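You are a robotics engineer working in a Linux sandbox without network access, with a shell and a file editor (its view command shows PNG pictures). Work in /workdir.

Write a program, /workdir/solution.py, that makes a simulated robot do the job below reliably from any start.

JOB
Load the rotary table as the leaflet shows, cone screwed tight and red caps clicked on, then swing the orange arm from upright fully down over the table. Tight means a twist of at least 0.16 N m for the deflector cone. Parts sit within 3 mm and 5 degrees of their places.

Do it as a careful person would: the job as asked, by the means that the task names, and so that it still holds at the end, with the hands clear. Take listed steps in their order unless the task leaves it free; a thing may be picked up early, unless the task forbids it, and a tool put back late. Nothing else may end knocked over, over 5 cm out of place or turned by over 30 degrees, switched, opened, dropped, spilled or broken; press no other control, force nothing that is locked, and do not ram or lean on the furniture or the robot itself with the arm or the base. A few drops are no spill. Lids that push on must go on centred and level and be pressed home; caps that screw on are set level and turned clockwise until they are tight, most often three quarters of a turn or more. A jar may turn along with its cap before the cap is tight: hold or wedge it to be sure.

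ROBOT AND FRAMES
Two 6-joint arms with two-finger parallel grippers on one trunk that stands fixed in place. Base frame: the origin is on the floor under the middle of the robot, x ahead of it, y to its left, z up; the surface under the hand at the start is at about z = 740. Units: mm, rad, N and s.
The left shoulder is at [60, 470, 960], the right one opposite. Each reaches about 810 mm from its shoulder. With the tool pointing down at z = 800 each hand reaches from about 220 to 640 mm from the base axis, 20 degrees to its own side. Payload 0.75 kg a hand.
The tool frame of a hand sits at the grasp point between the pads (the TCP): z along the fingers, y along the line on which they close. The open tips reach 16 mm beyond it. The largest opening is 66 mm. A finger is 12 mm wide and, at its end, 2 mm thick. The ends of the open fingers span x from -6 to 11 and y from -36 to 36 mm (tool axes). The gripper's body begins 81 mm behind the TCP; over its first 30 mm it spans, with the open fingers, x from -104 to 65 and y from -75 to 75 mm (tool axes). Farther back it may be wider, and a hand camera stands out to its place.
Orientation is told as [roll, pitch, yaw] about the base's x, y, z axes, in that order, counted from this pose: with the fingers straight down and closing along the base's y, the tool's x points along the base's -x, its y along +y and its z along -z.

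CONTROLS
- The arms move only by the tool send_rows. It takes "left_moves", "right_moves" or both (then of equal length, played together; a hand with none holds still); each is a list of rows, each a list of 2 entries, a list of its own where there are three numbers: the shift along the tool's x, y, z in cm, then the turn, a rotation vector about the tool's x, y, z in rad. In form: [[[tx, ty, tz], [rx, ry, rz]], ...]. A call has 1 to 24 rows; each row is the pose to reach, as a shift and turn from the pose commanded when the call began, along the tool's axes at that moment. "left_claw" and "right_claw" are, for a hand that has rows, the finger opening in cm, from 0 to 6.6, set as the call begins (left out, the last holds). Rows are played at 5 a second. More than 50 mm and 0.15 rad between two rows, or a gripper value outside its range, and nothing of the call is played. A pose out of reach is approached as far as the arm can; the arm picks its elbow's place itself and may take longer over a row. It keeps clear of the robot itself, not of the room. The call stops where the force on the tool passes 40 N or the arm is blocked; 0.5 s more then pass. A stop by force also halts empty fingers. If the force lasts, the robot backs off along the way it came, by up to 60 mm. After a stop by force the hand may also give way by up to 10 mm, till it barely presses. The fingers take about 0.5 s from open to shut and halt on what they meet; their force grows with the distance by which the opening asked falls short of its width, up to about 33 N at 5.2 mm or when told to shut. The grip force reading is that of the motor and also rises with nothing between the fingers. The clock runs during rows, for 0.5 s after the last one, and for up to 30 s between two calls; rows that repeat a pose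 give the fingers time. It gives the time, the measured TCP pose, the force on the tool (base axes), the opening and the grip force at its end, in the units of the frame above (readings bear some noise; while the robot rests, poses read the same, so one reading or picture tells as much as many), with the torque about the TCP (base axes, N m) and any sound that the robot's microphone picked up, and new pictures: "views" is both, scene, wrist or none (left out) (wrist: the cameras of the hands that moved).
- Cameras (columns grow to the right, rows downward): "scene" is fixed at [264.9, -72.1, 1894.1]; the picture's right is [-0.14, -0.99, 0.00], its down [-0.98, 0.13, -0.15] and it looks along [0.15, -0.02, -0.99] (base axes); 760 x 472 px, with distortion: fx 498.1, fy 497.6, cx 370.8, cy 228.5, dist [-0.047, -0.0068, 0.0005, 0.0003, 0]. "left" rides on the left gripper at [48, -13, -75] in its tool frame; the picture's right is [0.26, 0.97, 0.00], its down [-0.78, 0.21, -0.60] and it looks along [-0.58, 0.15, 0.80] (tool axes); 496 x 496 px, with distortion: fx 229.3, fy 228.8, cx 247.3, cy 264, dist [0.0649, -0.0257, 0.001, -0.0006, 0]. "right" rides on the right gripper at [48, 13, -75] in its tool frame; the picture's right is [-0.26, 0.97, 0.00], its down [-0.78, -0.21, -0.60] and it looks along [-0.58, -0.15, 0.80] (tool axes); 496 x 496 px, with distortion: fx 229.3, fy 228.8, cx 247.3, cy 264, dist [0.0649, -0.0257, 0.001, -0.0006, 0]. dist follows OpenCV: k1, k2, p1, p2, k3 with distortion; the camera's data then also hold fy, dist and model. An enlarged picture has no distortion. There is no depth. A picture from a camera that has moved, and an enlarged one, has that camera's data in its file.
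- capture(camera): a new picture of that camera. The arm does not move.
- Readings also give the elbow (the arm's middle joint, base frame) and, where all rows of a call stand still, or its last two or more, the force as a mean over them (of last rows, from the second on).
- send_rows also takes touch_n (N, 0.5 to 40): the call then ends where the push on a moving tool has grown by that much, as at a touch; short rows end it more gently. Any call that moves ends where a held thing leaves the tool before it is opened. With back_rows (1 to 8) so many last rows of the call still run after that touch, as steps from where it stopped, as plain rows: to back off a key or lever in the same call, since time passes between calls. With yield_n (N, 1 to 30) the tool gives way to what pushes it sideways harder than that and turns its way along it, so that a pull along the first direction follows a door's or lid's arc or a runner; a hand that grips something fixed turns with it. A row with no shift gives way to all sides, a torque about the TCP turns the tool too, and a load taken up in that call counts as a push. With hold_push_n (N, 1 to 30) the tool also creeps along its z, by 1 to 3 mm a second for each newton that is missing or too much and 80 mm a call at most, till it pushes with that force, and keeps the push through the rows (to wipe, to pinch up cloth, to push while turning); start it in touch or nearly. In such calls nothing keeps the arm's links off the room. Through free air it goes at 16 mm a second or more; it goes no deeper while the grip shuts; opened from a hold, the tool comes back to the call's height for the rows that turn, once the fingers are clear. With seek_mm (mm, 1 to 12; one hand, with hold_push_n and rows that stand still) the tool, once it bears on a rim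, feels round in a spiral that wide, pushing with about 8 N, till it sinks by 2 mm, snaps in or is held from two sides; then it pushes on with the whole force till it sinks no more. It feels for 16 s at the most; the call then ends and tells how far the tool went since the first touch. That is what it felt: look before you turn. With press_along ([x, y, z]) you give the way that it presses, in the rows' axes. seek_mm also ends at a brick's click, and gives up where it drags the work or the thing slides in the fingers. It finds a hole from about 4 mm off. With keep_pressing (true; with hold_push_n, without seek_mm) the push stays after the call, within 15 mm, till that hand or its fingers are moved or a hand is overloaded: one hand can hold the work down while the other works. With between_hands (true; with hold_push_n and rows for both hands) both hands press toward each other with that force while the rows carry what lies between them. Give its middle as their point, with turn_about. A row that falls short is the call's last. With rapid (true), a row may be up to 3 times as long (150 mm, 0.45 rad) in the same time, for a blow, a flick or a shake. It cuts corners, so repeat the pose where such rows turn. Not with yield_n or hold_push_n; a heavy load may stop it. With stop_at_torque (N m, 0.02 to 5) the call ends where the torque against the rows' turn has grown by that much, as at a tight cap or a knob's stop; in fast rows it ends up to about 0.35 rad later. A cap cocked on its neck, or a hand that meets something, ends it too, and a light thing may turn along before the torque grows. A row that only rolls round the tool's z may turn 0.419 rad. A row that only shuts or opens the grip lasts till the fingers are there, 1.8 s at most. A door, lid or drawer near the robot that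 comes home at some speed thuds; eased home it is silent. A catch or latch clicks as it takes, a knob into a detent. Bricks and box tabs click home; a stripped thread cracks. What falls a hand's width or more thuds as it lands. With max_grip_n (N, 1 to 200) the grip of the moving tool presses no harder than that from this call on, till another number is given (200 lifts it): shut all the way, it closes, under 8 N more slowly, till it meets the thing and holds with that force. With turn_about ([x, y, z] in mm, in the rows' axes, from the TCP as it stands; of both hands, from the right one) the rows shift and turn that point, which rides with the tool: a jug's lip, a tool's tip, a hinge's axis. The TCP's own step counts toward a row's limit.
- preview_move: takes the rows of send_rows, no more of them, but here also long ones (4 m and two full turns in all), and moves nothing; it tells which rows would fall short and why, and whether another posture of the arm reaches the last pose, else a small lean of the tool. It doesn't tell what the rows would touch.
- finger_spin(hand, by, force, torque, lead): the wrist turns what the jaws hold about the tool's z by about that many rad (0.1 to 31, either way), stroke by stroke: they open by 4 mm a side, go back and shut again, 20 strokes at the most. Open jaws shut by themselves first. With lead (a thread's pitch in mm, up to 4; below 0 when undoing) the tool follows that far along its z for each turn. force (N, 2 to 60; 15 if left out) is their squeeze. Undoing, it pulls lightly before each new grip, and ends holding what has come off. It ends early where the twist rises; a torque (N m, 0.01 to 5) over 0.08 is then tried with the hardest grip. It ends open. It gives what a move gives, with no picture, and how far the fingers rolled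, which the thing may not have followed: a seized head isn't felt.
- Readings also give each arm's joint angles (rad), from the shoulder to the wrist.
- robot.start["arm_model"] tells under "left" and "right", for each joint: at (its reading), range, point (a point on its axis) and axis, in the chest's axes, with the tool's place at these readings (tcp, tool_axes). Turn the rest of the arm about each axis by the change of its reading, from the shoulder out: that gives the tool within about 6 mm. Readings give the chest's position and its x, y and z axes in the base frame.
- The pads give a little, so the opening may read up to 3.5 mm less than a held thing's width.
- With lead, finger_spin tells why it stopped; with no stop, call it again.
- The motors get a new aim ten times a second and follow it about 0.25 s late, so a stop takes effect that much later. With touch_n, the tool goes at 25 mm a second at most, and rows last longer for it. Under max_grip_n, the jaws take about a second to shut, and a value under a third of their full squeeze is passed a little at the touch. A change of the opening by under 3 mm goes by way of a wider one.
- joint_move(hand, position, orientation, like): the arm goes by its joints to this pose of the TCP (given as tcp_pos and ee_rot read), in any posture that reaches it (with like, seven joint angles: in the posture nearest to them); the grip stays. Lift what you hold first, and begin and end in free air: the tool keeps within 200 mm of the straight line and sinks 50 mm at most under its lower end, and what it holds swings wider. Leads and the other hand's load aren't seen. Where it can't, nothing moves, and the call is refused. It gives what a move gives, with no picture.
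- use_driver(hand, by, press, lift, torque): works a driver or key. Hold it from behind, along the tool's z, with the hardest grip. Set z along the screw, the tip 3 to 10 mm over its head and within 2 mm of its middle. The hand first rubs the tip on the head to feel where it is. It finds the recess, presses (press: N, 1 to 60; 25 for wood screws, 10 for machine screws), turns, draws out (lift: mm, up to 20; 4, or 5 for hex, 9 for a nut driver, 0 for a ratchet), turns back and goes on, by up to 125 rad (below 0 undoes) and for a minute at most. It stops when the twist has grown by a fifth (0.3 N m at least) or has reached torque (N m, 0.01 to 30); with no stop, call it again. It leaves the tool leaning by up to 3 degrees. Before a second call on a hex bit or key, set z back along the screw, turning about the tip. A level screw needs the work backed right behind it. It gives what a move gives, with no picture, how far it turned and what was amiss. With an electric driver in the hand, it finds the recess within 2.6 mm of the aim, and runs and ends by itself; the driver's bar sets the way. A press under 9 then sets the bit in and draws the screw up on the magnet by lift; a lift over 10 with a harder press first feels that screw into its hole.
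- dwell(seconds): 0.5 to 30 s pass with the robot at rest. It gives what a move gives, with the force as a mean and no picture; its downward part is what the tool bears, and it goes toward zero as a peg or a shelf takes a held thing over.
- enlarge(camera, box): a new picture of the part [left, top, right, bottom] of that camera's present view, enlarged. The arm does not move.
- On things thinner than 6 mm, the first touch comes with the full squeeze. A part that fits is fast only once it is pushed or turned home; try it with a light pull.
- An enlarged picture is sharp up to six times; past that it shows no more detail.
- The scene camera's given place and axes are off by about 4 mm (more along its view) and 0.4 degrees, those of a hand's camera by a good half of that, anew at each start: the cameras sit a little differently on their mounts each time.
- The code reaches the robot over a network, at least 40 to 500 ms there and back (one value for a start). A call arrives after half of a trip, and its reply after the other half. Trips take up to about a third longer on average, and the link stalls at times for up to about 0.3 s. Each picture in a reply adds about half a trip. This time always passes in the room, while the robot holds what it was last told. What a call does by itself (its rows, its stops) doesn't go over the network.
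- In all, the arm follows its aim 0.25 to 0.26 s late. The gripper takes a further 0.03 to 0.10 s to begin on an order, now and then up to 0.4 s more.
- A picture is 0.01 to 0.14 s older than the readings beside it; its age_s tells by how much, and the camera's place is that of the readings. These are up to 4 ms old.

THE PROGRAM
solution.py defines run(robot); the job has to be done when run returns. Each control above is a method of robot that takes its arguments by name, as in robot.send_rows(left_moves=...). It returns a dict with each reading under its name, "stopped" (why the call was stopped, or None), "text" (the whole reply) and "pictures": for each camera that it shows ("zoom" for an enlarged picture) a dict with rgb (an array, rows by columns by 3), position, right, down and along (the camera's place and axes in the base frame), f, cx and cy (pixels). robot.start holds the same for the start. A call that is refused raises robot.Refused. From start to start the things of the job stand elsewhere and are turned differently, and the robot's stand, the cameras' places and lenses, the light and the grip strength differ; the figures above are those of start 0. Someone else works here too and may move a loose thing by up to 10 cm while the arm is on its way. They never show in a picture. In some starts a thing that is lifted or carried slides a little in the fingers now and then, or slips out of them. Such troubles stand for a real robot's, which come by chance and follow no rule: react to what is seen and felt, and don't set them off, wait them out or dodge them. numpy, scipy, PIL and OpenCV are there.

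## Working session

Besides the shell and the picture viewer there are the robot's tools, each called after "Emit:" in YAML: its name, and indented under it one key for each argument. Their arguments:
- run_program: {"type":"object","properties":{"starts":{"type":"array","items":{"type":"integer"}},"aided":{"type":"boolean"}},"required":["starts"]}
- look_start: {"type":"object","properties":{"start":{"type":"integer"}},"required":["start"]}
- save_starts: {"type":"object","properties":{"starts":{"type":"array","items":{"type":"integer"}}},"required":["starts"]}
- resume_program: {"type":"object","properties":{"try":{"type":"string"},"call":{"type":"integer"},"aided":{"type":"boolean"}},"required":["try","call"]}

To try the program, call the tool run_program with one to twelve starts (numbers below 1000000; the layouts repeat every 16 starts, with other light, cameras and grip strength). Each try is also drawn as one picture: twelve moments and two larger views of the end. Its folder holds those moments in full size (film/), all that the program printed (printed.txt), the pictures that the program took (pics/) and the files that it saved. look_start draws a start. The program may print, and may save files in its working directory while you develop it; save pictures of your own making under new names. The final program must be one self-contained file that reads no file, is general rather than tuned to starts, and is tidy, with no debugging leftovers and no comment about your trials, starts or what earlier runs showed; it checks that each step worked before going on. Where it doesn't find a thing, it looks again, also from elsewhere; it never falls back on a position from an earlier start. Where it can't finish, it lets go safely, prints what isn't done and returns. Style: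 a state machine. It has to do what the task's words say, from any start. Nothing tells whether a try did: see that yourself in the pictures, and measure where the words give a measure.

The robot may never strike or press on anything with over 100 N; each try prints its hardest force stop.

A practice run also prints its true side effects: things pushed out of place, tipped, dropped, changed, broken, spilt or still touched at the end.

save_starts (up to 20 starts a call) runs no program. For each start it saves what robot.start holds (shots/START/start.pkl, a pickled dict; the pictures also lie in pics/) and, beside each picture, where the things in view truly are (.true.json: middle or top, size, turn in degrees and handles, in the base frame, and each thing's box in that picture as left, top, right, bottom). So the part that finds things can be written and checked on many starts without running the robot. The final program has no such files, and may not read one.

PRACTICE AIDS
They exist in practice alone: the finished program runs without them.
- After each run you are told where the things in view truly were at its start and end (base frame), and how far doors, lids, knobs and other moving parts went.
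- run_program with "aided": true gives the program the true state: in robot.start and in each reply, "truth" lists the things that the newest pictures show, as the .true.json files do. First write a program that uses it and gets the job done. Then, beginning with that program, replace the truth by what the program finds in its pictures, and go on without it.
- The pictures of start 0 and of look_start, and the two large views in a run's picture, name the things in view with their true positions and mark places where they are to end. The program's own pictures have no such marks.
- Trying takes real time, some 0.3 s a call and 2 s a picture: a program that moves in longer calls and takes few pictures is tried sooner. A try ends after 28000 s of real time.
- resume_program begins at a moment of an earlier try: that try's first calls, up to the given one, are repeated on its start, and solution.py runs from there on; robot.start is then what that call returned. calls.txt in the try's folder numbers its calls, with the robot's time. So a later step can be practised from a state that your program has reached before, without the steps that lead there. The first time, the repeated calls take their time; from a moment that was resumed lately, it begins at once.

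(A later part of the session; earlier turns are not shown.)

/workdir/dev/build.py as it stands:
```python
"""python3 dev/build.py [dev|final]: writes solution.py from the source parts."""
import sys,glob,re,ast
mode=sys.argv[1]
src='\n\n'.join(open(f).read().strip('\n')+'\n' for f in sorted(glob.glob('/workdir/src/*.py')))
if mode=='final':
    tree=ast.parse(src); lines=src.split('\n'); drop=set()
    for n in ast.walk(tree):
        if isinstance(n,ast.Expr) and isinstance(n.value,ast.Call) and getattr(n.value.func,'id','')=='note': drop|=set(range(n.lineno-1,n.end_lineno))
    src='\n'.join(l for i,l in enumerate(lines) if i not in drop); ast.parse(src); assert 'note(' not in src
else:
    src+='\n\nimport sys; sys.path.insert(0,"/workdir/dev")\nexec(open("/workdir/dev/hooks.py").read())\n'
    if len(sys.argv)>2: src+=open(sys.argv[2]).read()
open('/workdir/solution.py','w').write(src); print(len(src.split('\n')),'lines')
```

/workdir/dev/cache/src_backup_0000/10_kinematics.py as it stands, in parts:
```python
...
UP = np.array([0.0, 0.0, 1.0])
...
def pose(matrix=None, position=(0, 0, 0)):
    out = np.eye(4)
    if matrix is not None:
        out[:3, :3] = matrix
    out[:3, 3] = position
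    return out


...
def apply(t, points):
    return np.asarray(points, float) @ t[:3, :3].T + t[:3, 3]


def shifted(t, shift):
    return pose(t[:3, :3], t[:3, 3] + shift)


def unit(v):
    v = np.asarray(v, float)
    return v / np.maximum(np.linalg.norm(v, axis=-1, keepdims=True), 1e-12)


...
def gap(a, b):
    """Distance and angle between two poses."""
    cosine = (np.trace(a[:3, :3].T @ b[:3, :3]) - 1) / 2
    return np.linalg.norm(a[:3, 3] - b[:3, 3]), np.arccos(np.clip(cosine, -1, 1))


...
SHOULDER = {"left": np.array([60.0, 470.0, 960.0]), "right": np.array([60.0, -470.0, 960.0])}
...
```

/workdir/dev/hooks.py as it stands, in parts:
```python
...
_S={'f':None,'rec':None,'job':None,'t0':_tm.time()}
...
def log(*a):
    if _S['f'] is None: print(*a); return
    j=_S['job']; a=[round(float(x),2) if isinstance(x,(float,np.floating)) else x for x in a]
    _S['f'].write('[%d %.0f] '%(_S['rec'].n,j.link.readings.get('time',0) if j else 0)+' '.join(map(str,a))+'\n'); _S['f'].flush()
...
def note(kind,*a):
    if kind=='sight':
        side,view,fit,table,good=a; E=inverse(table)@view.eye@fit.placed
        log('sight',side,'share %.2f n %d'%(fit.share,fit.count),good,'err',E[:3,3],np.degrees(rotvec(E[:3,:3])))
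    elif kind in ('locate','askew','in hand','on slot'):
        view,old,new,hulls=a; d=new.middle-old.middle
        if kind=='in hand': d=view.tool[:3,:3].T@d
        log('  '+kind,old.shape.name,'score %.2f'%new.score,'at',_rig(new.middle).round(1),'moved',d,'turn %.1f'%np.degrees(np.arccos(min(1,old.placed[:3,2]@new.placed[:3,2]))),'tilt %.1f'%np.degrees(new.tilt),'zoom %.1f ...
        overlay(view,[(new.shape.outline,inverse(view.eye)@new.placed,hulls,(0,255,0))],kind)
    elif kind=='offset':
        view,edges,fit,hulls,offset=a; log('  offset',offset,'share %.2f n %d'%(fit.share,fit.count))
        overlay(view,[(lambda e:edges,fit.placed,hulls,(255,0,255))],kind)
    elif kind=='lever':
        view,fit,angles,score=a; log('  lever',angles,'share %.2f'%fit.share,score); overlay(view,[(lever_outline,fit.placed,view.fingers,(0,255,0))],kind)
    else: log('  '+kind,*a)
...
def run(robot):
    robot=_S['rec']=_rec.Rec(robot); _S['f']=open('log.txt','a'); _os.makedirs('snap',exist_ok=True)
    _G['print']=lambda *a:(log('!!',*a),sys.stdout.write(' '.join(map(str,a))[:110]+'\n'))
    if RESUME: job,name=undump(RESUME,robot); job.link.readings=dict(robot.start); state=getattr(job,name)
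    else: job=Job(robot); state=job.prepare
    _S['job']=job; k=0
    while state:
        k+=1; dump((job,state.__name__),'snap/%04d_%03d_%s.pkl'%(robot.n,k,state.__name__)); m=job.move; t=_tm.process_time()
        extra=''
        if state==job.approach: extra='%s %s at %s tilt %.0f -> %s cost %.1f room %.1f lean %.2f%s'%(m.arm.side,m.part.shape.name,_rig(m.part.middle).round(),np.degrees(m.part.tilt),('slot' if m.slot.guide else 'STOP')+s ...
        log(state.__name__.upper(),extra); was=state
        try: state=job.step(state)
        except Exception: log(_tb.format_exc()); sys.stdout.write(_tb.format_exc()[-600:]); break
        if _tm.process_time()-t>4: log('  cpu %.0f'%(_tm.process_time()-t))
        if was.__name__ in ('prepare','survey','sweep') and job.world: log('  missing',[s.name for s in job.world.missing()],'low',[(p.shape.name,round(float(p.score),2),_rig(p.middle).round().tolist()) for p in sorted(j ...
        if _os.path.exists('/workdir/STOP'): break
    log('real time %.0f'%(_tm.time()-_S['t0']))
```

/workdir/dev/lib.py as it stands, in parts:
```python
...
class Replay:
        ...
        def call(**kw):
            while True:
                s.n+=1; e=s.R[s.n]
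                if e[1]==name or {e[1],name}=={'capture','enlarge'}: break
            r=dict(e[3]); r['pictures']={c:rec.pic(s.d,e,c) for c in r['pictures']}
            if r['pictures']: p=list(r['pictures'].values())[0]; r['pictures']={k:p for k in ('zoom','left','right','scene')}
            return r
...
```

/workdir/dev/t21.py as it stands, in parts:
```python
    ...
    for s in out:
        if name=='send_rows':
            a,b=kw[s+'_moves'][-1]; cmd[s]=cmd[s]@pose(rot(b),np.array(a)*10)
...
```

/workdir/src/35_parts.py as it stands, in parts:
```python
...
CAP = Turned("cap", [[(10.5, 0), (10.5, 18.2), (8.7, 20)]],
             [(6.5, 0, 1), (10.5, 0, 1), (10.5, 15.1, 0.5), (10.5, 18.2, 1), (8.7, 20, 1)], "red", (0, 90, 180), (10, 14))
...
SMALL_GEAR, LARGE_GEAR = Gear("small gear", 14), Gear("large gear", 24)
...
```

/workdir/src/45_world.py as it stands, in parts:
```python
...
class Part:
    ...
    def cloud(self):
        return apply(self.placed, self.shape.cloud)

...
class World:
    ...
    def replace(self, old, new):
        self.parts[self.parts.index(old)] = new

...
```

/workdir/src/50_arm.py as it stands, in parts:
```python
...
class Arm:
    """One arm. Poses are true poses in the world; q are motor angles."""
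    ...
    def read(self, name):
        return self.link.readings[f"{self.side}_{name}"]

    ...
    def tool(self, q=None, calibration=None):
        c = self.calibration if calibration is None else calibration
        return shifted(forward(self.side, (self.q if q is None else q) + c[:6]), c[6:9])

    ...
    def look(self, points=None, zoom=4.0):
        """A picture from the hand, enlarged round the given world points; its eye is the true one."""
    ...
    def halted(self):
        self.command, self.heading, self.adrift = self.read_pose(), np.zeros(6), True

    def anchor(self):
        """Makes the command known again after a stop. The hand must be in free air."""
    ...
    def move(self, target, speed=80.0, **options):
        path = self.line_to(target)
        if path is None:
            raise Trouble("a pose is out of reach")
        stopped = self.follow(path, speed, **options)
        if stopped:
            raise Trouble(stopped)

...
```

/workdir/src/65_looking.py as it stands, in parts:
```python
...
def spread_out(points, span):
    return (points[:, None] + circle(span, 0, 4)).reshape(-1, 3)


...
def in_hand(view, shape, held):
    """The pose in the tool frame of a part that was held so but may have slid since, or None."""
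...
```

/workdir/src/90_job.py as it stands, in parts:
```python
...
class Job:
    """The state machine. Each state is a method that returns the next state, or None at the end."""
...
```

```bash
cd /workdir; sed -n 57,140p src/45_world.py; cat src/47_finding.py | sed -n 95,204p; ls runs/017_start2/snap | sed -n 25,36p
```

```text
    """The rotary table, the fixtures round it and the parts."""

    def __init__(self, table):
        self.table = table
        self.steps = job_steps(table)
        self.fixtures = []
        self.parts = []
        self.border = None  # a prism round all that stood on the bench at first
        self.refuted = []  # what seemed a part from afar and was none from close by
        self.clouds = {"table": apply(table, TABLE_CLOUD), "lever": apply(self.lever(0.0), LEVER_CLOUD)}
        self.knobs = [hull.moved(table) for hull in TABLE_KNOBS]
        self.bulk = [hull.moved(table) for hull in TABLE_BULK]
        self.strokes = [apply(table, points) for points in TABLE_STROKES]

    def lever(self, angle):
        """The lever's pose when it is swung down by an angle."""
        return self.table @ pose(about_y(-angle), HINGE)

    def add_fixture(self, fixture, placed):
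        self.fixtures.append((fixture, placed))
        self.clouds[fixture.name] = apply(placed, fixture.cloud)
        self.knobs += [hull.moved(placed) for hull in fixture.knobs]
        self.bulk += [hull.moved(placed) for hull in fixture.bulk]
        self.strokes += [apply(placed, points) for points in fixture.strokes]

    def mark_border(self):
        points = self.obstacles().points
        points = points[points[:, 2] < BENCH_Z + 15] * [1, 1, 0]
        self.border = Hull(np.vstack([points + 500 * UP, points - 500 * UP]))

    def unexplained(self, view, *without):
        """The picture with all that is known blotted out."""
        return view.blotted([hull.corners for hull in self.knobs + self.solids(*without)], self.strokes)

    def solids(self, *without):
        return [solid for part in self.parts if part not in without for solid in part.solids]

    def obstacles(self, *without, floor=BENCH_Z):
        return Obstacles([cloud for name, cloud in self.clouds.items() if name not in without]
                         + [part.cloud for part in self.parts if part not in without], floor)

    def around(self, part, placed):
        """The obstacles for a hand that takes or leaves a part at a pose."""
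        lowest = apply(placed, part.shape.cloud)[:, 2].min()
        floor = self.floor(apply(placed, part.shape.middle))
        return self.obstacles(part, floor=lowest if lowest < floor + 6 else floor)

    def floor(self, point):
        """The height of the surface at a point."""
        local = apply(inverse(self.table), point)[:2]
        if np.linalg.norm(local) < DISC_RADIUS:
            return DISC_Z
        if (np.abs(local) < PLATE).all():
            return DISC_Z + PLATE_TOP
        for fixture, placed in self.fixtures:
            if (np.abs(apply(inverse(placed), point)[:2]) < fixture.half).all():
                return BENCH_Z + fixture.floor
        return BENCH_Z

    def is_bare(self, point, eye):
        """Whether the bench itself lies open at a point, as seen from the eye."""
        return self.floor(point) == BENCH_Z and not any(hull.hides(eye, point[None])[0] for hull in self.bulk[len(TABLE_BULK):])

    def has_room_for(self, part):
        """Whether a part could be there: clear of all sockets, or standing in one."""
        return all(knob.distance(part.cloud).min() > -1.5 or np.linalg.norm((knob.corners.mean(0) - part.middle)[:2]) < 3
                   for knob in self.knobs)

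    def replace(self, old, new):
        self.parts[self.parts.index(old)] = new

    def loose(self, shape=None):
        return [part for part in self.parts if part.slot is None and shape in (None, part.shape)]

    def open_slots(self):
        """The empty places of the first step that is not done yet."""
        filled = [part.slot for part in self.parts]
        return next(filter(None, ([slot for slot in step if slot not in filled] for step in self.steps)), [])

    def missing(self):
        """The shapes of which fewer are known than the job needs."""
        return [shape for shape, count in NEEDED.items() if sum(part.shape is shape for part in self.parts) < count]
    return np.median(own) < 0.7 * light if shape.colour == "dark" else np.percentile(own, 80) > 0.55 * light


def refine(view, shape, placed, sigma, hulls=(), slack=2.0, axes=None):
    """Fits a part to the picture, from up to slack mm off.

    sigma tells how far it may shift along and turn about the axes; unless given, these are level with x along its heading.
    """
    scale = view.focal[0] / np.linalg.norm(apply(placed, shape.middle) - view.eye[:3, 3])
    axes = about_z(np.arctan2(placed[1, 2], placed[0, 2])) if axes is None else axes
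    centred = pose(axes, apply(placed, shape.middle))
    inner = inverse(centred) @ placed
    step = max(0.8, 1.2 / scale)
    fit = fit_edges(view, lambda eye: shape.outline(apply(inverse(inner), eye), step).moved(inner), inverse(view.eye) @ centred,
                    sigma, np.maximum(scale * slack * np.array([1, 0.75, 0.5, 0.3, 0.2, 0.15]), 1.5), hulls)
    placed = view.eye @ fit.placed @ inner
    return Part(shape, placed, support(view, shape.outline, placed, 0.5, hulls) or 0.0)


def at_rest(placed, height=1.0, tilt=0.01):
    """The sigma for refining a part that rests on a surface."""
    return [4, 4, height, tilt, tilt if abs(placed[2, 2]) > 0.99 else max(tilt, 0.1), 0.2]


def covers(view, hull, part):
    """The share of a part that lies in line with a hull, as seen from the camera."""
    eye = view.eye[:3, 3]
    return hull.hides(eye, eye + 3 * (part.cloud - eye)).mean()


def overlap(view, a, b):
    """Whether two finds cannot both be true."""
    return (covers(view, a.hull, b) > 0.6 or covers(view, b.hull, a) > 0.6
            or (a.hull.distance(b.cloud) < -2).mean() > 0.25)


def shapes_worth_trying(view, shapes, spot, span):
    """The shapes whose colour, and some edges, show near a spot."""
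    region = box(*([c - span - 12, c + span + 12] for c in spot[:2]), (spot[2], spot[2] + 30)).corners
    points = apply(inverse(view.eye), region)
    pixels = np.clip(view.pixels(points), 0, view.size).astype(int)
    window = np.s_[pixels[:, 1].min():pixels[:, 1].max(), pixels[:, 0].min():pixels[:, 0].max()]
    free = view.free[window] > 0
    least = 60 * (view.focal[0] / points[:, 2].mean()) ** 2
    if points[:, 2].min() < 10 or free.sum() < 4 * least:
        return []
    shown = {"red": (view.layer("red")[window][free] > 20).sum() > least,
             "dark": (view.rgb[window][free].max(-1) < 0.6 * np.median(view.rgb[::8, ::8].max(-1))).sum() > 4 * least,
             "steel": (np.linalg.norm(view.slants(1)[window][free], axis=-1) > 0.5).sum() > 0.25 * least}
    return [shape for shape in shapes if shown[shape.colour]]


def search(view, world, shapes, centre, half, fallen):
    """All that looks like one of the shapes, upright or fallen, in a rectangle of the surface that centre lies on."""
    view = world.unexplained(view)
    distance = np.linalg.norm(centre - view.eye[:3, 3])
    span, eye = min(0.05 * distance + 8, 60.0, max(half)), view.eye[:3, 3]
    step = max(1.2, 1.5 * distance / view.focal[0])
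    hulls = view.fingers + [hull.moved(inverse(view.eye)) for hull in world.bulk]
    found = []
    for spot in cells(centre, half, span):
        for shape in shapes_worth_trying(view, shapes, spot, span):
            for tilt in shape.tilts[1:] if fallen else shape.tilts[:1]:
                tries = [hit for heading in shape.postures(tilt) for hit in
                         slide(view, lambda e: shape.outline(e, step), shape.resting(tilt, heading, spot), span + 2, 1.0, count=5)]
                taken = []
                for score, placed in sorted(tries, key=lambda t: -t[0])[:30]:
                    middle = apply(placed, shape.middle)
                    rise = world.floor(middle) - spot[2]
                    if score < 0.7 * LEAST_SCORE or abs(rise) > 12 or len(taken) > 5:
                        continue
                    placed = shifted(placed, (eye - middle) * rise / (eye - middle)[2])
                    if any(gap(placed, other)[0] < 6 for other in taken) or not has_colour(view, shape, placed, hulls):
                        continue
                    taken.append(placed)
                    part = refine(view, shape, placed, at_rest(placed), hulls, 2.0 if tilt == 0 else 3.0)
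                    if part.score > LEAST_SCORE and world.has_room_for(part):
                        part.view = view
                        found.append(part)
    return found


def adopt(world, finds, least=LEAST_SCORE):
    """Takes the best finds into the world, as many of each shape as are still missing."""
    for part in sorted(finds, key=lambda part: -part.score):
        refuted = any(other.shape is part.shape and np.linalg.norm(other.middle - part.middle) < 8 for other in world.refuted)
        if (part.score >= least and part.shape in world.missing() and not refuted
                and not any(overlap(part.view, part, other) for other in world.parts)):
            world.parts.append(part)


def find_parts(world, areas):
    """Seeks the missing parts in areas given as (picture, centre, half): upright ones first, then fallen ones."""
    finds = []
    for fallen, least in ((False, SURE_SCORE), (True, LEAST_SCORE)):
        finds += [part for view, centre, half in areas for part in search(view, world, world.missing(), centre, half, fallen)]
        adopt(world, finds, least)
    return finds


def is_gone(part, views, world):
    """Whether the picture that has a part most in its middle should show it and does not."""
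    view = min(views, key=lambda view: np.abs(view.pixels(apply(inverse(view.eye), part.middle)) / view.size - 0.5).max())
    hulls = [hull.moved(inverse(view.eye)) for hull in world.bulk + world.solids(part) if hull.hides(view.eye[:3, 3], part.cloud).any()]
    if support(view, part.shape.outline, part.placed, 0.5, hulls) is None:
        return False
    starts = [part.placed @ pose(about_z(phase)) for phase in part.shape.phases]
    score = max(refine(view, part.shape, placed, at_rest(placed), hulls).score for placed in starts)
    note("there", part.shape.name, part.middle, score, has_colour(view, part.shape, part.placed, hulls))
    return score < 0.7 * LEAST_SCORE
0140_025_check.pkl
0141_026_choose.pkl
0141_027_approach.pkl
0143_028_pick.pkl
0147_029_carry.pkl
0148_030_aim.pkl
0149_031_place.pkl
0153_032_aim.pkl
0154_033_place.pkl
0159_034_aim.pkl
0160_035_place.pkl
0165_036_aim.pkl
```

```bash
cd /workdir; cat > dev/x_peck.py <<'E'
RESUME='/workdir/runs/017_start2/snap/0141_027_approach.pkl'
_insert=insert; _done=[]
def insert(arm,slot,tool,held):
    job=_S['job']; job.world.steps=[s for s in job.world.steps if s[0].shape not in (SMALL_GEAR,LARGE_GEAR)]
    lean=np.arccos(-tool[2,2]); key=(arm.side,slot.shape.name,lean>0.4)
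    if len(_done)>=4 and not key in _done[:4]: pass
    if key not in _done:
        _done.append(key); foot=(tool@held)[:3,3]; fwd=unit(tool[:3,2]*[1,1,0]) if lean>.2 else unit((foot-SHOULDER[arm.side])*[1,1,0]); B=np.array([fwd,np.cross(UP,fwd),UP])
        err=lambda:B@((arm.tool()@held)[:3,3]-foot-slot.entry*UP)
        log('TRIALS',key,'lean',lean,'q',arm.q,'fwd',fwd)
        cap=slot.shape is CAP
        for name,depth,force,r in (('P0',7,0,1.5),('P3',3,3,1.5),('P6',3,6,1.5),('P3',3,3,0),('seek',1,0,3)):
            for d in ((1,0),(0,1),(-1,0),(0,-1)):
                t=shifted(tool,r*np.array(d)@B[:2]); t0=job.link.readings['time']
                arm.move(shifted(t,(slot.entry+2.5)*UP),50); e0=err()
                if name=='seek':
                    arm.move(shifted(t,(slot.entry-1)*UP),25)
                    rep=job.link.call('send_rows',**{arm.side+'_moves':[[[0,0,0],[0,0,0]]]*2},hold_push_n=6,seek_mm=4,press_along=(arm.command[:3,:3].T@-UP).tolist()); arm.halted(); log(rep['text'][:300].replace('\n',' '))
                else: arm.move(shifted(t,(slot.entry-depth)*UP),25,push=(-force*UP,foot) if force else None,rest=1)
                e=err(); log('T',name,r,d,'halt',e0,'end',e,'IN' if e[2]<-2.8 else 'stuck','F',B@arm.read('force'),'tilt %.1f'%np.degrees(gap(arm.tool(),tool)[1]),'dt %.1f'%(job.link.readings['time']-t0),job.link.heard)
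                if 'snap' in job.link.heard and cap: arm.move(tool,30); return True
                job.link.heard=''
                arm.move(shifted(pose(tool[:3,:3],arm.tool()[:3,3]),(14-e[2])*UP),50); arm.anchor()
            arm.move(shifted(tool,(slot.entry+24)*UP),60,rest=1)
            view=arm.look(spread_out(apply(arm.tool()@held,slot.shape.cloud[::3]),10),3.0); in_hand(view,slot.shape,held)
        if len(_done)>=5: open('/workdir/STOP','w')
    return _insert(arm,slot,tool,held)
Arm.come_in=lambda s,target,way,halts,speed:[s.move(shifted(target,d*unit(way)),speed,rest=1) for d in halts]
Job.inspect=lambda s:None
E
rm -f STOP; python3 dev/build.py dev dev/x_peck.py
```

```text
2515 lines
```

Emit:
resume_program:
  try: "017_start2"
  call: 141

```text
start 2: the program ran to its end; ended at 587 s after 213 calls; force stops 0; side effects: none; picture: runs/019_start2/film.png
truly, at the start (base frame, mm): arbor middle [523.0, 127.0, 772.0], turned 3.0 degrees; large gear middle [576.0, -523.0, 748.0], turned -15.0 degrees; arbor middle [349.0, -72.0, 768.0], turned 42.0 degrees; small gear middle [305.0, -655.0, 748.0], turned 120.0 degrees; arbor middle [285.0, -21.0, 768.0], turned 174.0 degrees; large gear middle [312.0, -354.0, 748.0], turned 127.0 degrees; arbor middle [287.0, 141.0, 768.0], turned 131.0 degrees; small gear middle [289.0, -269.0, 748.0], turned 128.0 degrees; arbor middle [647.0, -127.0, 768.0], turned 10.0 degrees; large gear middle [546.0, -408.0, 748.0], turned -133.0 degrees; arbor middle [558.0, 197.0, 768.0], turned -142.0 degrees; small gear middle [455.0, -611.0, 752.0], turned 57.0 degrees; mask cap middle [528.0, 32.0, 754.0], turned -124.0 degrees; mask cap middle [672.0, 87.0, 750.0], turned 137.0 degrees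; mask cap middle [636.0, 174.0, 750.0], turned -54.0 degrees; mask cap middle [421.0, 145.0, 750.0], turned 124.0 degrees
truly, at the end (base frame, mm): arbor middle [523.0, 127.0, 772.0], turned 3.0 degrees; large gear middle [576.0, -523.0, 748.0], turned -15.0 degrees; arbor middle [387.0, -259.0, 817.0], turned 12.0 degrees; small gear middle [305.0, -655.0, 748.0], turned 120.0 degrees; arbor middle [455.0, -298.0, 817.0], turned 143.0 degrees; arbor middle [609.0, -163.0, 750.0], turned 81.0 degrees; small gear middle [289.0, -269.0, 748.0], turned 128.0 degrees; arbor middle [647.0, -127.0, 768.0], turned 10.0 degrees; large gear middle [546.0, -408.0, 748.0], turned -133.0 degrees; arbor middle [558.0, 197.0, 768.0], turned -142.0 degrees; small gear middle [455.0, -611.0, 752.0], turned 57.0 degrees; mask cap middle [528.0, 32.0, 754.0], turned -124.0 degrees; mask cap middle [672.0, 87.0, 750.0], turned 137.0 degrees; mask cap middle [636.0, 174.0, 750.0], turned -54.0 degrees; mask cap middle [421.0, 145.0, 750.0], turned 124.0 degrees; mask cap middle [297.0, -90.0, 750.0], turned -18.0 degrees
place: the arbor did not go home
check: the arbor is not where it was put
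pick: the fingers shut to 0 mm, not on the 12 mm expected
approach: the arbor is not where it was seen
Traceback (most recent call last):
  File "<string>", line 74, in run
  File "solution.py", line 2164, in step
    return state()
  File "solution.py", line 2275, in approach
    world.refuted += [part] * (part.score < SURE_SCORE)
                     ~~~~~~~^~~~~~~~~~~~~~~~~~~~~~~~~~~
TypeError: can't multiply sequence by non-int of type 'numpy.bool'
```

```bash
cd /workdir; grep -v -E '\] (PICK|CARRY|AIM|PLACE|CHECK|CHOOSE) $' runs/019_start2/log.txt | cut -c1-330 | head -80
```

```text
[0 256] APPROACH right arbor at [-169.  361.  -20.] tilt 0 -> slot[ 68. -39.   1.] cost 3.0 room 19.8 lean 0.55
[2 259]   locate arbor score 0.38 at [-169.9  361.5  -18.6] moved [-1.34  0.75  0.95] turn 0.5 tilt 0.4 zoom 3.6
[5 263]   at [-1.29 -0.33 -0.22]
[9 271]   in hand arbor score 0.40 at [ 67.  -39.7  69.3] moved [-0.36  0.17 -0.25] turn 0.5 tilt 0.5 zoom 2.0
[9 271]   offset [-0.29  0.69 -0.14] share 0.61 n 192
[9 271] TRIALS ('right', 'arbor', np.True_) lean 0.54 q [ 0.24  0.62  1.36  0.51  1.22 -1.81] fwd [-0.26  0.96 -0.  ]
[11 274] T P0 1.5 (1, 0) halt [0.62 1.81 1.33] end [ 0.18 -0.93 -7.22] IN F [-0.66  2.88  1.9 ] tilt 0.3 dt 3.0 
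[14 278] T P0 1.5 (0, 1) halt [0.15 2.56 1.29] end [-0.29 -0.41 -7.  ] IN F [ 1.1  -1.65  1.9 ] tilt 0.4 dt 2.2 
[17 282] T P0 1.5 (-1, 0) halt [-0.7   1.1   3.33] end [-0.06 -0.35 -6.56] IN F [ 0.73 -1.13  1.5 ] tilt 0.5 dt 2.8 
[20 287] T P0 1.5 (0, -1) halt [-1.24 -2.98  3.42] end [-1.29 -3.33  0.19] stuck F [-1.18  5.92 10.1 ] tilt 0.8 dt 2.7 
[23 289]   in hand arbor score 0.39 at [ 66.8 -39.4  69.8] moved [-0.02  0.12 -0.02] turn 0.6 tilt 0.6 zoom 3.0
[25 292] T P3 1.5 (1, 0) halt [1.06 1.56 2.04] end [-0.37  0.01 -5.33] IN F [ 1.51 -3.21  2.  ] tilt 1.5 dt 3.2 
[28 295] T P3 1.5 (0, 1) halt [-1.01  1.92  2.05] end [-0.86 -0.02 -4.21] IN F [ 1.18 -4.78  3.2 ] tilt 1.3 dt 2.4 
[31 298] T P3 1.5 (-1, 0) halt [-1.92  1.48  1.14] end [-0.89  0.12 -6.03] IN F [ 1.77 -5.67  2.9 ] tilt 1.2 dt 2.2 
[34 302] T P3 1.5 (0, -1) halt [-0.23 -0.26  2.29] end [-1.21  0.14 -6.27] IN F [ 1.86 -4.55  2.5 ] tilt 1.1 dt 2.4 
[37 304]   in hand arbor score 0.39 at [ 66.5 -40.3  70.2] moved [-0.25 -0.02  0.09] turn 1.0 tilt 0.9 zoom 3.0
[39 307] T P6 1.5 (1, 0) halt [-0.12  0.82  1.8 ] end [-1.39  0.34 -9.02] IN F [ 2.98 -8.07  3.2 ] tilt 2.6 dt 3.4 
[42 312] T P6 1.5 (0, 1) halt [-0.25  1.9   2.31] end [-4.08  1.14 -8.66] IN F [ 3.31 -6.09  3.5 ] tilt 2.2 dt 2.6 
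[45 316] T P6 1.5 (-1, 0) halt [-2.28  0.68  1.35] end [-4.55  0.25 -8.27] IN F [ 2.11 -5.55  3.4 ] tilt 2.4 dt 2.4 
[48 320] T P6 1.5 (0, -1) halt [-0.09 -0.73  2.03] end [-2.87 -2.21 -0.6 ] stuck F [ 0.53 -1.08 17.  ] tilt 2.1 dt 2.6 
[51 322]   in hand arbor score 0.19 at [ 65.5 -37.5  71.3] moved [-2.51 -0.09  0.7 ] turn 1.8 tilt 1.8 zoom 3.0
[51 322]   in hand arbor score 0.42 at [ 65.6 -37.9  71.1] moved [-2.01 -0.07  0.63] turn 10.0 tilt 9.9 zoom 3.0
[53 325] T P3 0 (1, 0) halt [-0.51  0.41  2.26] end [-0.56  0.04 -0.57] stuck F [-0.45 -0.5  11.5 ] tilt 0.4 dt 3.3 
[56 328] T P3 0 (0, 1) halt [0.44 0.56 3.15] end [-0.43 -0.31 -0.68] stuck F [ 0.17 -0.88 12.7 ] tilt 0.5 dt 2.2 
[59 331] T P3 0 (-1, 0) halt [-1.43 -0.01  2.12] end [-1.63 -0.07 -0.91] stuck F [ 0.74  3.84 11.8 ] tilt 0.5 dt 2.2 
[62 334] T P3 0 (0, -1) halt [-1.08  0.13  1.06] end [-1.13 -0.53 -0.8 ] stuck F [-0.04 -2.79 13.3 ] tilt 0.4 dt 2.2 
[65 336]   in hand arbor score 0.18 at [ 65.9 -37.5  71.4] moved [-2.42  0.25 -0.27] turn 3.9 tilt 3.7 zoom 3.0
[65 336]   in hand arbor score 0.41 at [ 65.9 -37.2  70.6] moved [-2.26  0.15  0.57] turn 10.7 tilt 10.5 zoom 3.0
[68 350] time: 349.5 left_tcp_pos: [31.1, 233.9, 1100.6] left_ee_rot: [0.004, 0.0, -1.496] left_force: [0.0, -0.4, 0.8] left_mean force: [0.02, 0.0, 0.0] left_wrist_torque: [-0.03, 0.0, 0.03] left_gripper_width: 66.0 left_grip_force: 0.1 left_joint angles: [1.695, -0.389, 0.0, 1.826, -0.003, 1.707, 0.197] le
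[68 350] T seek 3 (1, 0) halt [2.29 0.94 3.11] end [ 14.6   -4.78 -15.58] IN F [-0.56 -2.44  1.5 ] tilt 1.2 dt 13.2 
[73 365] time: 365.1 left_tcp_pos: [31.1, 233.9, 1100.6] left_ee_rot: [0.004, 0.0, -1.496] left_force: [0.3, -0.2, 1.1] left_mean force: [0.03, -0.11, 0.01] left_wrist_torque: [0.03, -0.02, -0.03] left_gripper_width: 66.0 left_grip_force: 0.0 left_joint angles: [1.695, -0.389, 0.0, 1.826, -0.003, 1.707, 0.19
[73 365] T seek 3 (0, 1) halt [0.41 2.57 2.65] end [-8.05 -0.83 -7.72] IN F [-1.59 -0.5   2.2 ] tilt 1.0 dt 13.2 
[78 381] time: 381.3 left_tcp_pos: [31.1, 233.9, 1100.6] left_ee_rot: [0.004, 0.0, -1.496] left_force: [0.2, 0.2, 0.4] left_mean force: [0.09, 0.05, 0.04] left_wrist_torque: [0.03, 0.04, -0.01] left_gripper_width: 66.0 left_grip_force: 0.0 left_joint angles: [1.695, -0.389, 0.0, 1.826, -0.003, 1.707, 0.197] 
[78 381] T seek 3 (-1, 0) halt [-3.71 -0.03  2.03] end [-6.66 -0.46 -8.08] IN F [ 0.76  2.39 -2.4 ] tilt 1.6 dt 13.8 
[83 394] time: 394.1 left_tcp_pos: [31.1, 233.9, 1100.6] left_ee_rot: [0.004, 0.0, -1.496] left_force: [1.1, 0.3, -0.3] left_mean force: [0.01, 0.05, 0.02] left_wrist_torque: [0.02, 0.03, -0.03] left_gripper_width: 66.0 left_grip_force: 0.1 left_joint angles: [1.695, -0.389, 0.0, 1.826, -0.003, 1.707, 0.197]
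[83 394] T seek 3 (0, -1) halt [-0.87 -2.87  1.72] end [-6.59 -1.06 -8.5 ] IN F [ 1.74  1.81 -2.  ] tilt 1.8 dt 10.5 
[87 398]   in hand arbor score 0.25 at [ 66.1 -36.5  70.9] moved [-2.35  0.16 -0.89] turn 6.2 tilt 6.1 zoom 3.0
[87 398]   in hand arbor score 0.41 at [ 66.  -36.   70.6] moved [-2.61  0.09 -0.38] turn 10.8 tilt 10.8 zoom 3.0
[89 401]   rise [ 2.32  0.75 15.32] [1.6, -1.1, 11.9] 10.7
[89 401] !! place: the arbor did not go home
[91 402]   in hand arbor score 0.21 at [ 66.6 -37.6  71.2] moved [-1.98  0.08 -1.28] turn 5.9 tilt 6.1 zoom 2.0
[91 402]   in hand arbor score 0.40 at [ 66.4 -36.6  70.8] moved [-2.63  0.06 -0.36] turn 10.9 tilt 11.0 zoom 2.0
[91 402]   offset [-0.29  0.71 -0.19] share 0.63 n 202
[93 408]   in hand arbor score 0.24 at [64.9 38.6 67. ] moved [-0.   -0.02  0.17] turn 0.3 tilt 0.7 zoom 2.4
[93 408]   in hand arbor score 0.24 at [64.9 38.6 67. ] moved [-0.   -0.02  0.17] turn 0.3 tilt 0.7 zoom 2.4
[93 408]   offset [-0.14  0.41 -0.01] share 0.64 n 164
[93 408] TRIALS ('right', 'arbor', np.False_) lean 0.36 q [ 0.6   0.52  1.49 -0.13  0.77  0.13] fwd [ 0.89  0.45 -0.  ]
[95 411] T P0 1.5 (1, 0) halt [1.57 0.55 2.68] end [ 3.62  0.59 -0.71] stuck F [-3.66  0.96  8.2 ] tilt 0.6 dt 2.6 
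[98 414] T P0 1.5 (0, 1) halt [-0.81  2.08  2.51] end [ 0.92  0.85 -5.75] IN F [ 1.57 -0.01  1.8 ] tilt 0.2 dt 2.2 
[101 417] T P0 1.5 (-1, 0) halt [-1.23  1.47  1.62] end [-0.16  0.63 -6.28] IN F [3.09 0.57 2.4 ] tilt 0.4 dt 2.0 
[104 421] T P0 1.5 (0, -1) halt [-0.4  -0.44  1.22] end [-0.3   0.75 -7.31] IN F [1.17 0.75 0.1 ] tilt 0.2 dt 2.2 
[107 423]   in hand arbor score 0.26 at [67.3 39.2 69.2] moved [ 0.21  0.04 -0.22] turn 1.0 tilt 1.4 zoom 3.0
[107 423]   in hand arbor score 0.26 at [67.3 39.2 69.2] moved [ 0.21  0.04 -0.22] turn 1.0 tilt 1.4 zoom 3.0
[109 426] T P3 1.5 (1, 0) halt [ 0.89 -0.05  1.93] end [-0.78  0.63 -5.18] IN F [3.94 0.47 1.8 ] tilt 0.6 dt 3.0 
[112 430] T P3 1.5 (0, 1) halt [-1.55 -0.91  1.96] end [-2.49  1.06 -6.79] IN F [ 2.32 -0.73  1.7 ] tilt 0.7 dt 2.2 
[115 433] T P3 1.5 (-1, 0) halt [-1.76  0.02  2.  ] end [-3.69  0.88 -6.78] IN F [1.79 0.66 1.8 ] tilt 0.7 dt 2.1 
[118 437] T P3 1.5 (0, -1) halt [-0.23  0.29  1.78] end [ 0.78  0.42 -0.44] stuck F [ 0.67 -0.23  9.9 ] tilt 0.4 dt 2.4 
[121 439]   in hand arbor score 0.18 at [68.3 39.1 67.9] moved [-0.8   0.15  0.46] turn 1.2 tilt 1.3 zoom 3.0
[121 439]   in hand arbor score 0.18 at [68.3 39.1 67.9] moved [-0.8   0.15  0.46] turn 1.2 tilt 1.3 zoom 3.0
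[123 442] T P6 1.5 (1, 0) halt [ 1.25 -0.62  1.9 ] end [ 1.4  -0.25 -0.67] stuck F [ 1.87 -0.72 14.3 ] tilt 0.5 dt 2.7 
[126 446] T P6 1.5 (0, 1) halt [-0.93  0.61  1.88] end [-1.02  1.01 -1.24] stuck F [-0.86 -1.47 12.8 ] tilt 0.3 dt 2.6 
[129 449] T P6 1.5 (-1, 0) halt [-2.12  0.28  2.41] end [-1.77  0.48 -1.36] stuck F [ 1.61  0.08 13.5 ] tilt 0.5 dt 2.4 
[132 453] T P6 1.5 (0, -1) halt [ 1.3  -0.25  2.02] end [-0.21 -0.74 -1.13] stuck F [-0.89  0.45 14.1 ] tilt 0.6 dt 2.6 
[135 455]   in hand arbor score 0.08 at [68.8 38.3 70.6] moved [-1.16 -0.37 -2.2 ] turn 0.8 tilt 0.8 zoom 3.0
[135 455]   in hand arbor score 0.34 at [70.6 39.7 69.4] moved [-2.9   0.03 -0.25] turn 14.0 tilt 13.9 zoom 3.0
[137 458] T P3 0 (1, 0) halt [-0.7  -0.07  3.45] end [-0.93 -0.21 -1.3 ] stuck F [ 0.98 -0.94  8.5 ] tilt 0.2 dt 2.7 
[140 461] T P3 0 (0, 1) halt [-0.49 -0.63  1.65] end [-0.47 -0.48 -1.43] stuck F [ 0.53 -0.94 11.2 ] tilt 0.4 dt 2.2 
[143 464] T P3 0 (-1, 0) halt [ 0.47 -0.44  1.97] end [ 1.17 -0.5  -1.16] stuck F [ 3.62 -0.82 10.8 ] tilt 0.4 dt 2.4 
[146 467] T P3 0 (0, -1) halt [-0.61 -0.44  2.43] end [-0.44 -0.38 -1.25] stuck F [ 0.94 -0.14 12.6 ] tilt 0.3 dt 2.4 
[149 469]   in hand arbor score 0.10 at [67.2 37.7 71.9] moved [-0.85 -1.16 -2.49] turn 1.2 tilt 1.0 zoom 3.0
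[149 469]   in hand arbor score 0.34 at [69.  40.  70.5] moved [-2.91  0.01 -0.21] turn 13.9 tilt 13.7 zoom 3.0
[152 480] time: 479.9 left_tcp_pos: [31.1, 233.9, 1100.6] left_ee_rot: [0.004, 0.0, -1.496] left_force: [0.8, 0.7, -0.8] left_mean force: [-0.01, -0.05, -0.05] left_wrist_torque: [0.02, 0.02, -0.03] left_gripper_width: 66.0 left_grip_force: 0.1 left_joint angles: [1.695, -0.389, 0.0, 1.826, -0.003, 1.707, 0.1
[152 480] T seek 3 (1, 0) halt [ 3.72 -0.43  2.15] end [  8.81  -3.5  -16.19] IN F [-0.31  0.72  3.3 ] tilt 1.0 dt 10.5 
[157 492] time: 492.2 left_tcp_pos: [31.1, 233.9, 1100.6] left_ee_rot: [0.004, 0.0, -1.496] left_force: [-0.8, -0.3, 0.4] left_mean force: [0.0, -0.09, -0.02] left_wrist_torque: [0.02, 0.0, 0.02] left_gripper_width: 66.0 left_grip_force: 0.0 left_joint angles: [1.695, -0.389, 0.0, 1.826, -0.003, 1.707, 0.197]
[157 492] T seek 3 (0, 1) halt [0.36 1.83 1.87] end [  6.58   7.01 -16.06] IN F [-0.4  -0.13  3.4 ] tilt 1.2 dt 9.7 
[162 502] time: 502.2 left_tcp_pos: [31.1, 233.9, 1100.6] left_ee_rot: [0.004, 0.0, -1.496] left_force: [0.4, 0.2, -0.1] left_mean force: [-0.04, 0.01, 0.01] left_wrist_torque: [0.03, -0.01, 0.01] left_gripper_width: 66.0 left_grip_force: 0.1 left_joint angles: [1.695, -0.389, 0.0, 1.826, -0.003, 1.707, 0.197
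[162 502] T seek 3 (-1, 0) halt [-3.59  0.48  1.65] end [  5.62  -3.54 -16.02] IN F [-0.09  0.49  3.4 ] tilt 1.8 dt 7.4 
[167 526] time: 525.8 left_tcp_pos: [31.1, 233.9, 1100.6] left_ee_rot: [0.004, 0.0, -1.496] left_force: [0.0, 1.0, 0.3] left_mean force: [-0.01, -0.04, 0.02] left_wrist_torque: [0.03, -0.01, -0.02] left_gripper_width: 66.0 left_grip_force: 0.0 left_joint angles: [1.695, -0.389, 0.0, 1.826, -0.003, 1.707, 0.19
[167 526] T seek 3 (0, -1) halt [ 0.25 -3.04  2.03] end [  6.14  -0.13 -17.26] IN F [ 4.34 -0.51  9.2 ] tilt 0.9 dt 21.2 
[171 529]   in hand arbor score 0.06 at [64.6 39.  68.2] moved [2.84 1.54 0.67] turn 1.0 tilt 1.2 zoom 3.0
```

```bash
cd /workdir; grep -v -E '\] (PICK|CARRY|AIM|PLACE|CHECK|CHOOSE) $' runs/019_start2/log.txt | cut -c1-200 | sed -n '81,125p'; ls runs/019_start2/ov | tail -12
```

```text
[171 529]   in hand arbor score 0.22 at [72.7 41.6 73.5] moved [-6.81 -0.04 -1.33] turn 28.6 tilt 28.5 zoom 3.0
[172 531]   rise [-1.22 -0.14 25.63] [0.8, 0.9, 1.6] 10.7
[174 534]   rise [-0.44  0.05  9.05] [0.6, 0.7, 1.3] 10.7
[176 536]   rise [ 0.21 -1.06 -0.45] [2.5, 0.7, 5.0] 10.7
[180 540]   offset [-0.2   0.41  0.15] share 0.65 n 120
[180 540]   on slot arbor score 0.06 at [67.4 39.2 26.5] moved [ 0.1  -0.25 -3.15] turn 0.5 tilt 0.5 zoom 3.2
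[181 540]   locate arbor score 0.21 at [63.3 38.2 28.7] moved [-4.23 -0.84 -0.81] turn 0.1 tilt 0.1 zoom 3.9
[181 540]   askew arbor score 0.20 at [63.4 38.2 28.4] moved [-4.12 -0.8  -1.08] turn 0.8 tilt 0.8 zoom 3.9
[181 540] !! check: the arbor is not where it was put
[181 540] APPROACH right arbor at [63. 38. 29.] tilt 0 -> slot[68. 39.  1.] cost 1.4 room 13.2 lean 0.30
[183 542]   locate arbor score 0.16 at [63.4 38.2 29.1] moved [0.13 0.03 0.41] turn 0.4 tilt 0.5 zoom 4.3
[183 542]   askew arbor score 0.20 at [57.7 35.9 26.1] moved [-5.62 -2.28 -2.62] turn 15.6 tilt 15.5 zoom 4.3
[183 542] APPROACH right arbor at [58. 36. 26.] tilt 15 -> slot[-68.  39.   1.] cost 1.0 room 13.0 lean -0.00
[185 544]   locate arbor score 0.21 at [57.3 35.8 25.3] moved [-0.42 -0.08 -0.78] turn 1.5 tilt 15.6 zoom 5.0
[185 544]   askew arbor score 0.22 at [51.  34.  38.4] moved [-6.68 -1.96 12.35] turn 12.8 tilt 25.9 zoom 5.0
[187 547]   at [-0.07 -0.89  0.6 ]
[188 548] !! pick: the fingers shut to 0 mm, not on the 12 mm expected
[188 548] RECOVER 
[191 553] SURVEY 
[202 556]   there cap [ 307.28 -167.84  749.93] 0.64 True
[202 556]   there cap [297.04 -97.13 749.94] 0.61 True
[202 556]   there cap [420.62 137.41 749.92] 0.57 True
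[202 556]   there cap [527.85  24.09 753.92] 0.56 True
[202 556]   there cap [671.68  78.78 749.95] 0.53 True
[202 556]   there cap [634.99 166.14 749.95] 0.53 True
[202 556]   there small gear [ 454.78 -619.04  752.  ] 0.5 True
[202 556]   there small gear [ 304.56 -663.29  747.99] 0.5 True
[202 556]   there small gear [ 288.84 -276.46  748.  ] 0.47 True
[202 556]   there large gear [ 575.37 -531.09  748.01] 0.45 True
[202 556]   there large gear [ 545.74 -416.06  748.  ] 0.47 True
[202 556]   there large gear [ 311.79 -361.89  748.03] 0.44 True
[202 556]   there arbor [ 511.82 -192.06  813.29] 0.25 False
[202 556]   there arbor [ 646.56 -134.57  768.5 ] 0.38 True
[202 556]   there arbor [522.12 118.87 772.52] 0.34 True
[202 556]   there arbor [557.06 188.49 768.49] 0.29 True
[202 556]   missing [] low [('arbor', 0.21, [57.0, 36.0, 25.0]), ('arbor', 0.3, [102.0, 416.0, -20.0]), ('arbor', 0.34, [68.0, 347.0, -15.0])]
[202 556] APPROACH right arbor at [57. 36. 25.] tilt 16 -> slot[-68.  39.   1.] cost 1.8 room 20.4 lean -0.00
[204 565]   locate arbor score 0.19 at [57.8 35.  25.3] moved [ 0.5  -0.88  0.01] turn 2.6 tilt 15.7 zoom 5.0
[204 565]   askew arbor score 0.28 at [59.9 36.1 35.1] moved [2.6  0.21 9.78] turn 13.3 tilt 28.9 zoom 5.0
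[204 565] APPROACH right arbor at [60. 36. 35.] tilt 29 -> slot[68. 39.  1.] cost 2.0 room 14.9 lean 0.30
[207 572]   locate arbor score 0.16 at [69.5 35.4 35.3] moved [ 9.62 -0.63  0.28] turn 5.8 tilt 26.2 zoom 4.3
[207 572]   askew arbor score 0.22 at [69.  35.3 40.1] moved [ 9.18 -0.72  5.06] turn 12.0 tilt 17.0 zoom 4.3
[207 572] APPROACH right arbor at [69. 35. 40.] tilt 17 -> slot[-68.  39.   1.] cost 1.8 room 17.7 lean -0.00
[210 579]   locate arbor score 0.20 at [58.8 35.3 40.2] moved [-10.19  -0.03   0.04] turn 2.3 tilt 19.3 zoom 5.0
[210 579]   askew arbor score 0.25 at [59.  35.3 36.8] moved [-10.07  -0.03  -3.3 ] turn 16.6 tilt 33.6 zoom 5.0
0183_askew.jpg
0183_locate.jpg
0185_askew.jpg
0185_locate.jpg
0204_askew.jpg
0204_locate.jpg
0207_askew.jpg
0207_locate.jpg
0210_askew.jpg
0210_locate.jpg
0213_askew.jpg
0213_locate.jpg
```

```bash
cd /workdir/runs/019_start2; python3 -c "
import cv2,numpy as np
fs=['0171_inhand','0180_onslot','0181_askew','0183_askew','0185_askew','0204_askew','0207_askew','0210_askew']
ims=[cv2.resize(cv2.imread('ov/%s.jpg'%f),(400,400)) for f in fs]
cv2.imwrite('/tmp/s.png',np.vstack([np.hstack(ims[:4]),np.hstack(ims[4:])]))"; ls film
```

```text
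00_0s.png
01_41s.png
02_66s.png
03_93s.png
04_122s.png
05_159s.png
06_202s.png
07_253s.png
08_313s.png
09_394s.png
10_492s.png
11_587s.png
```

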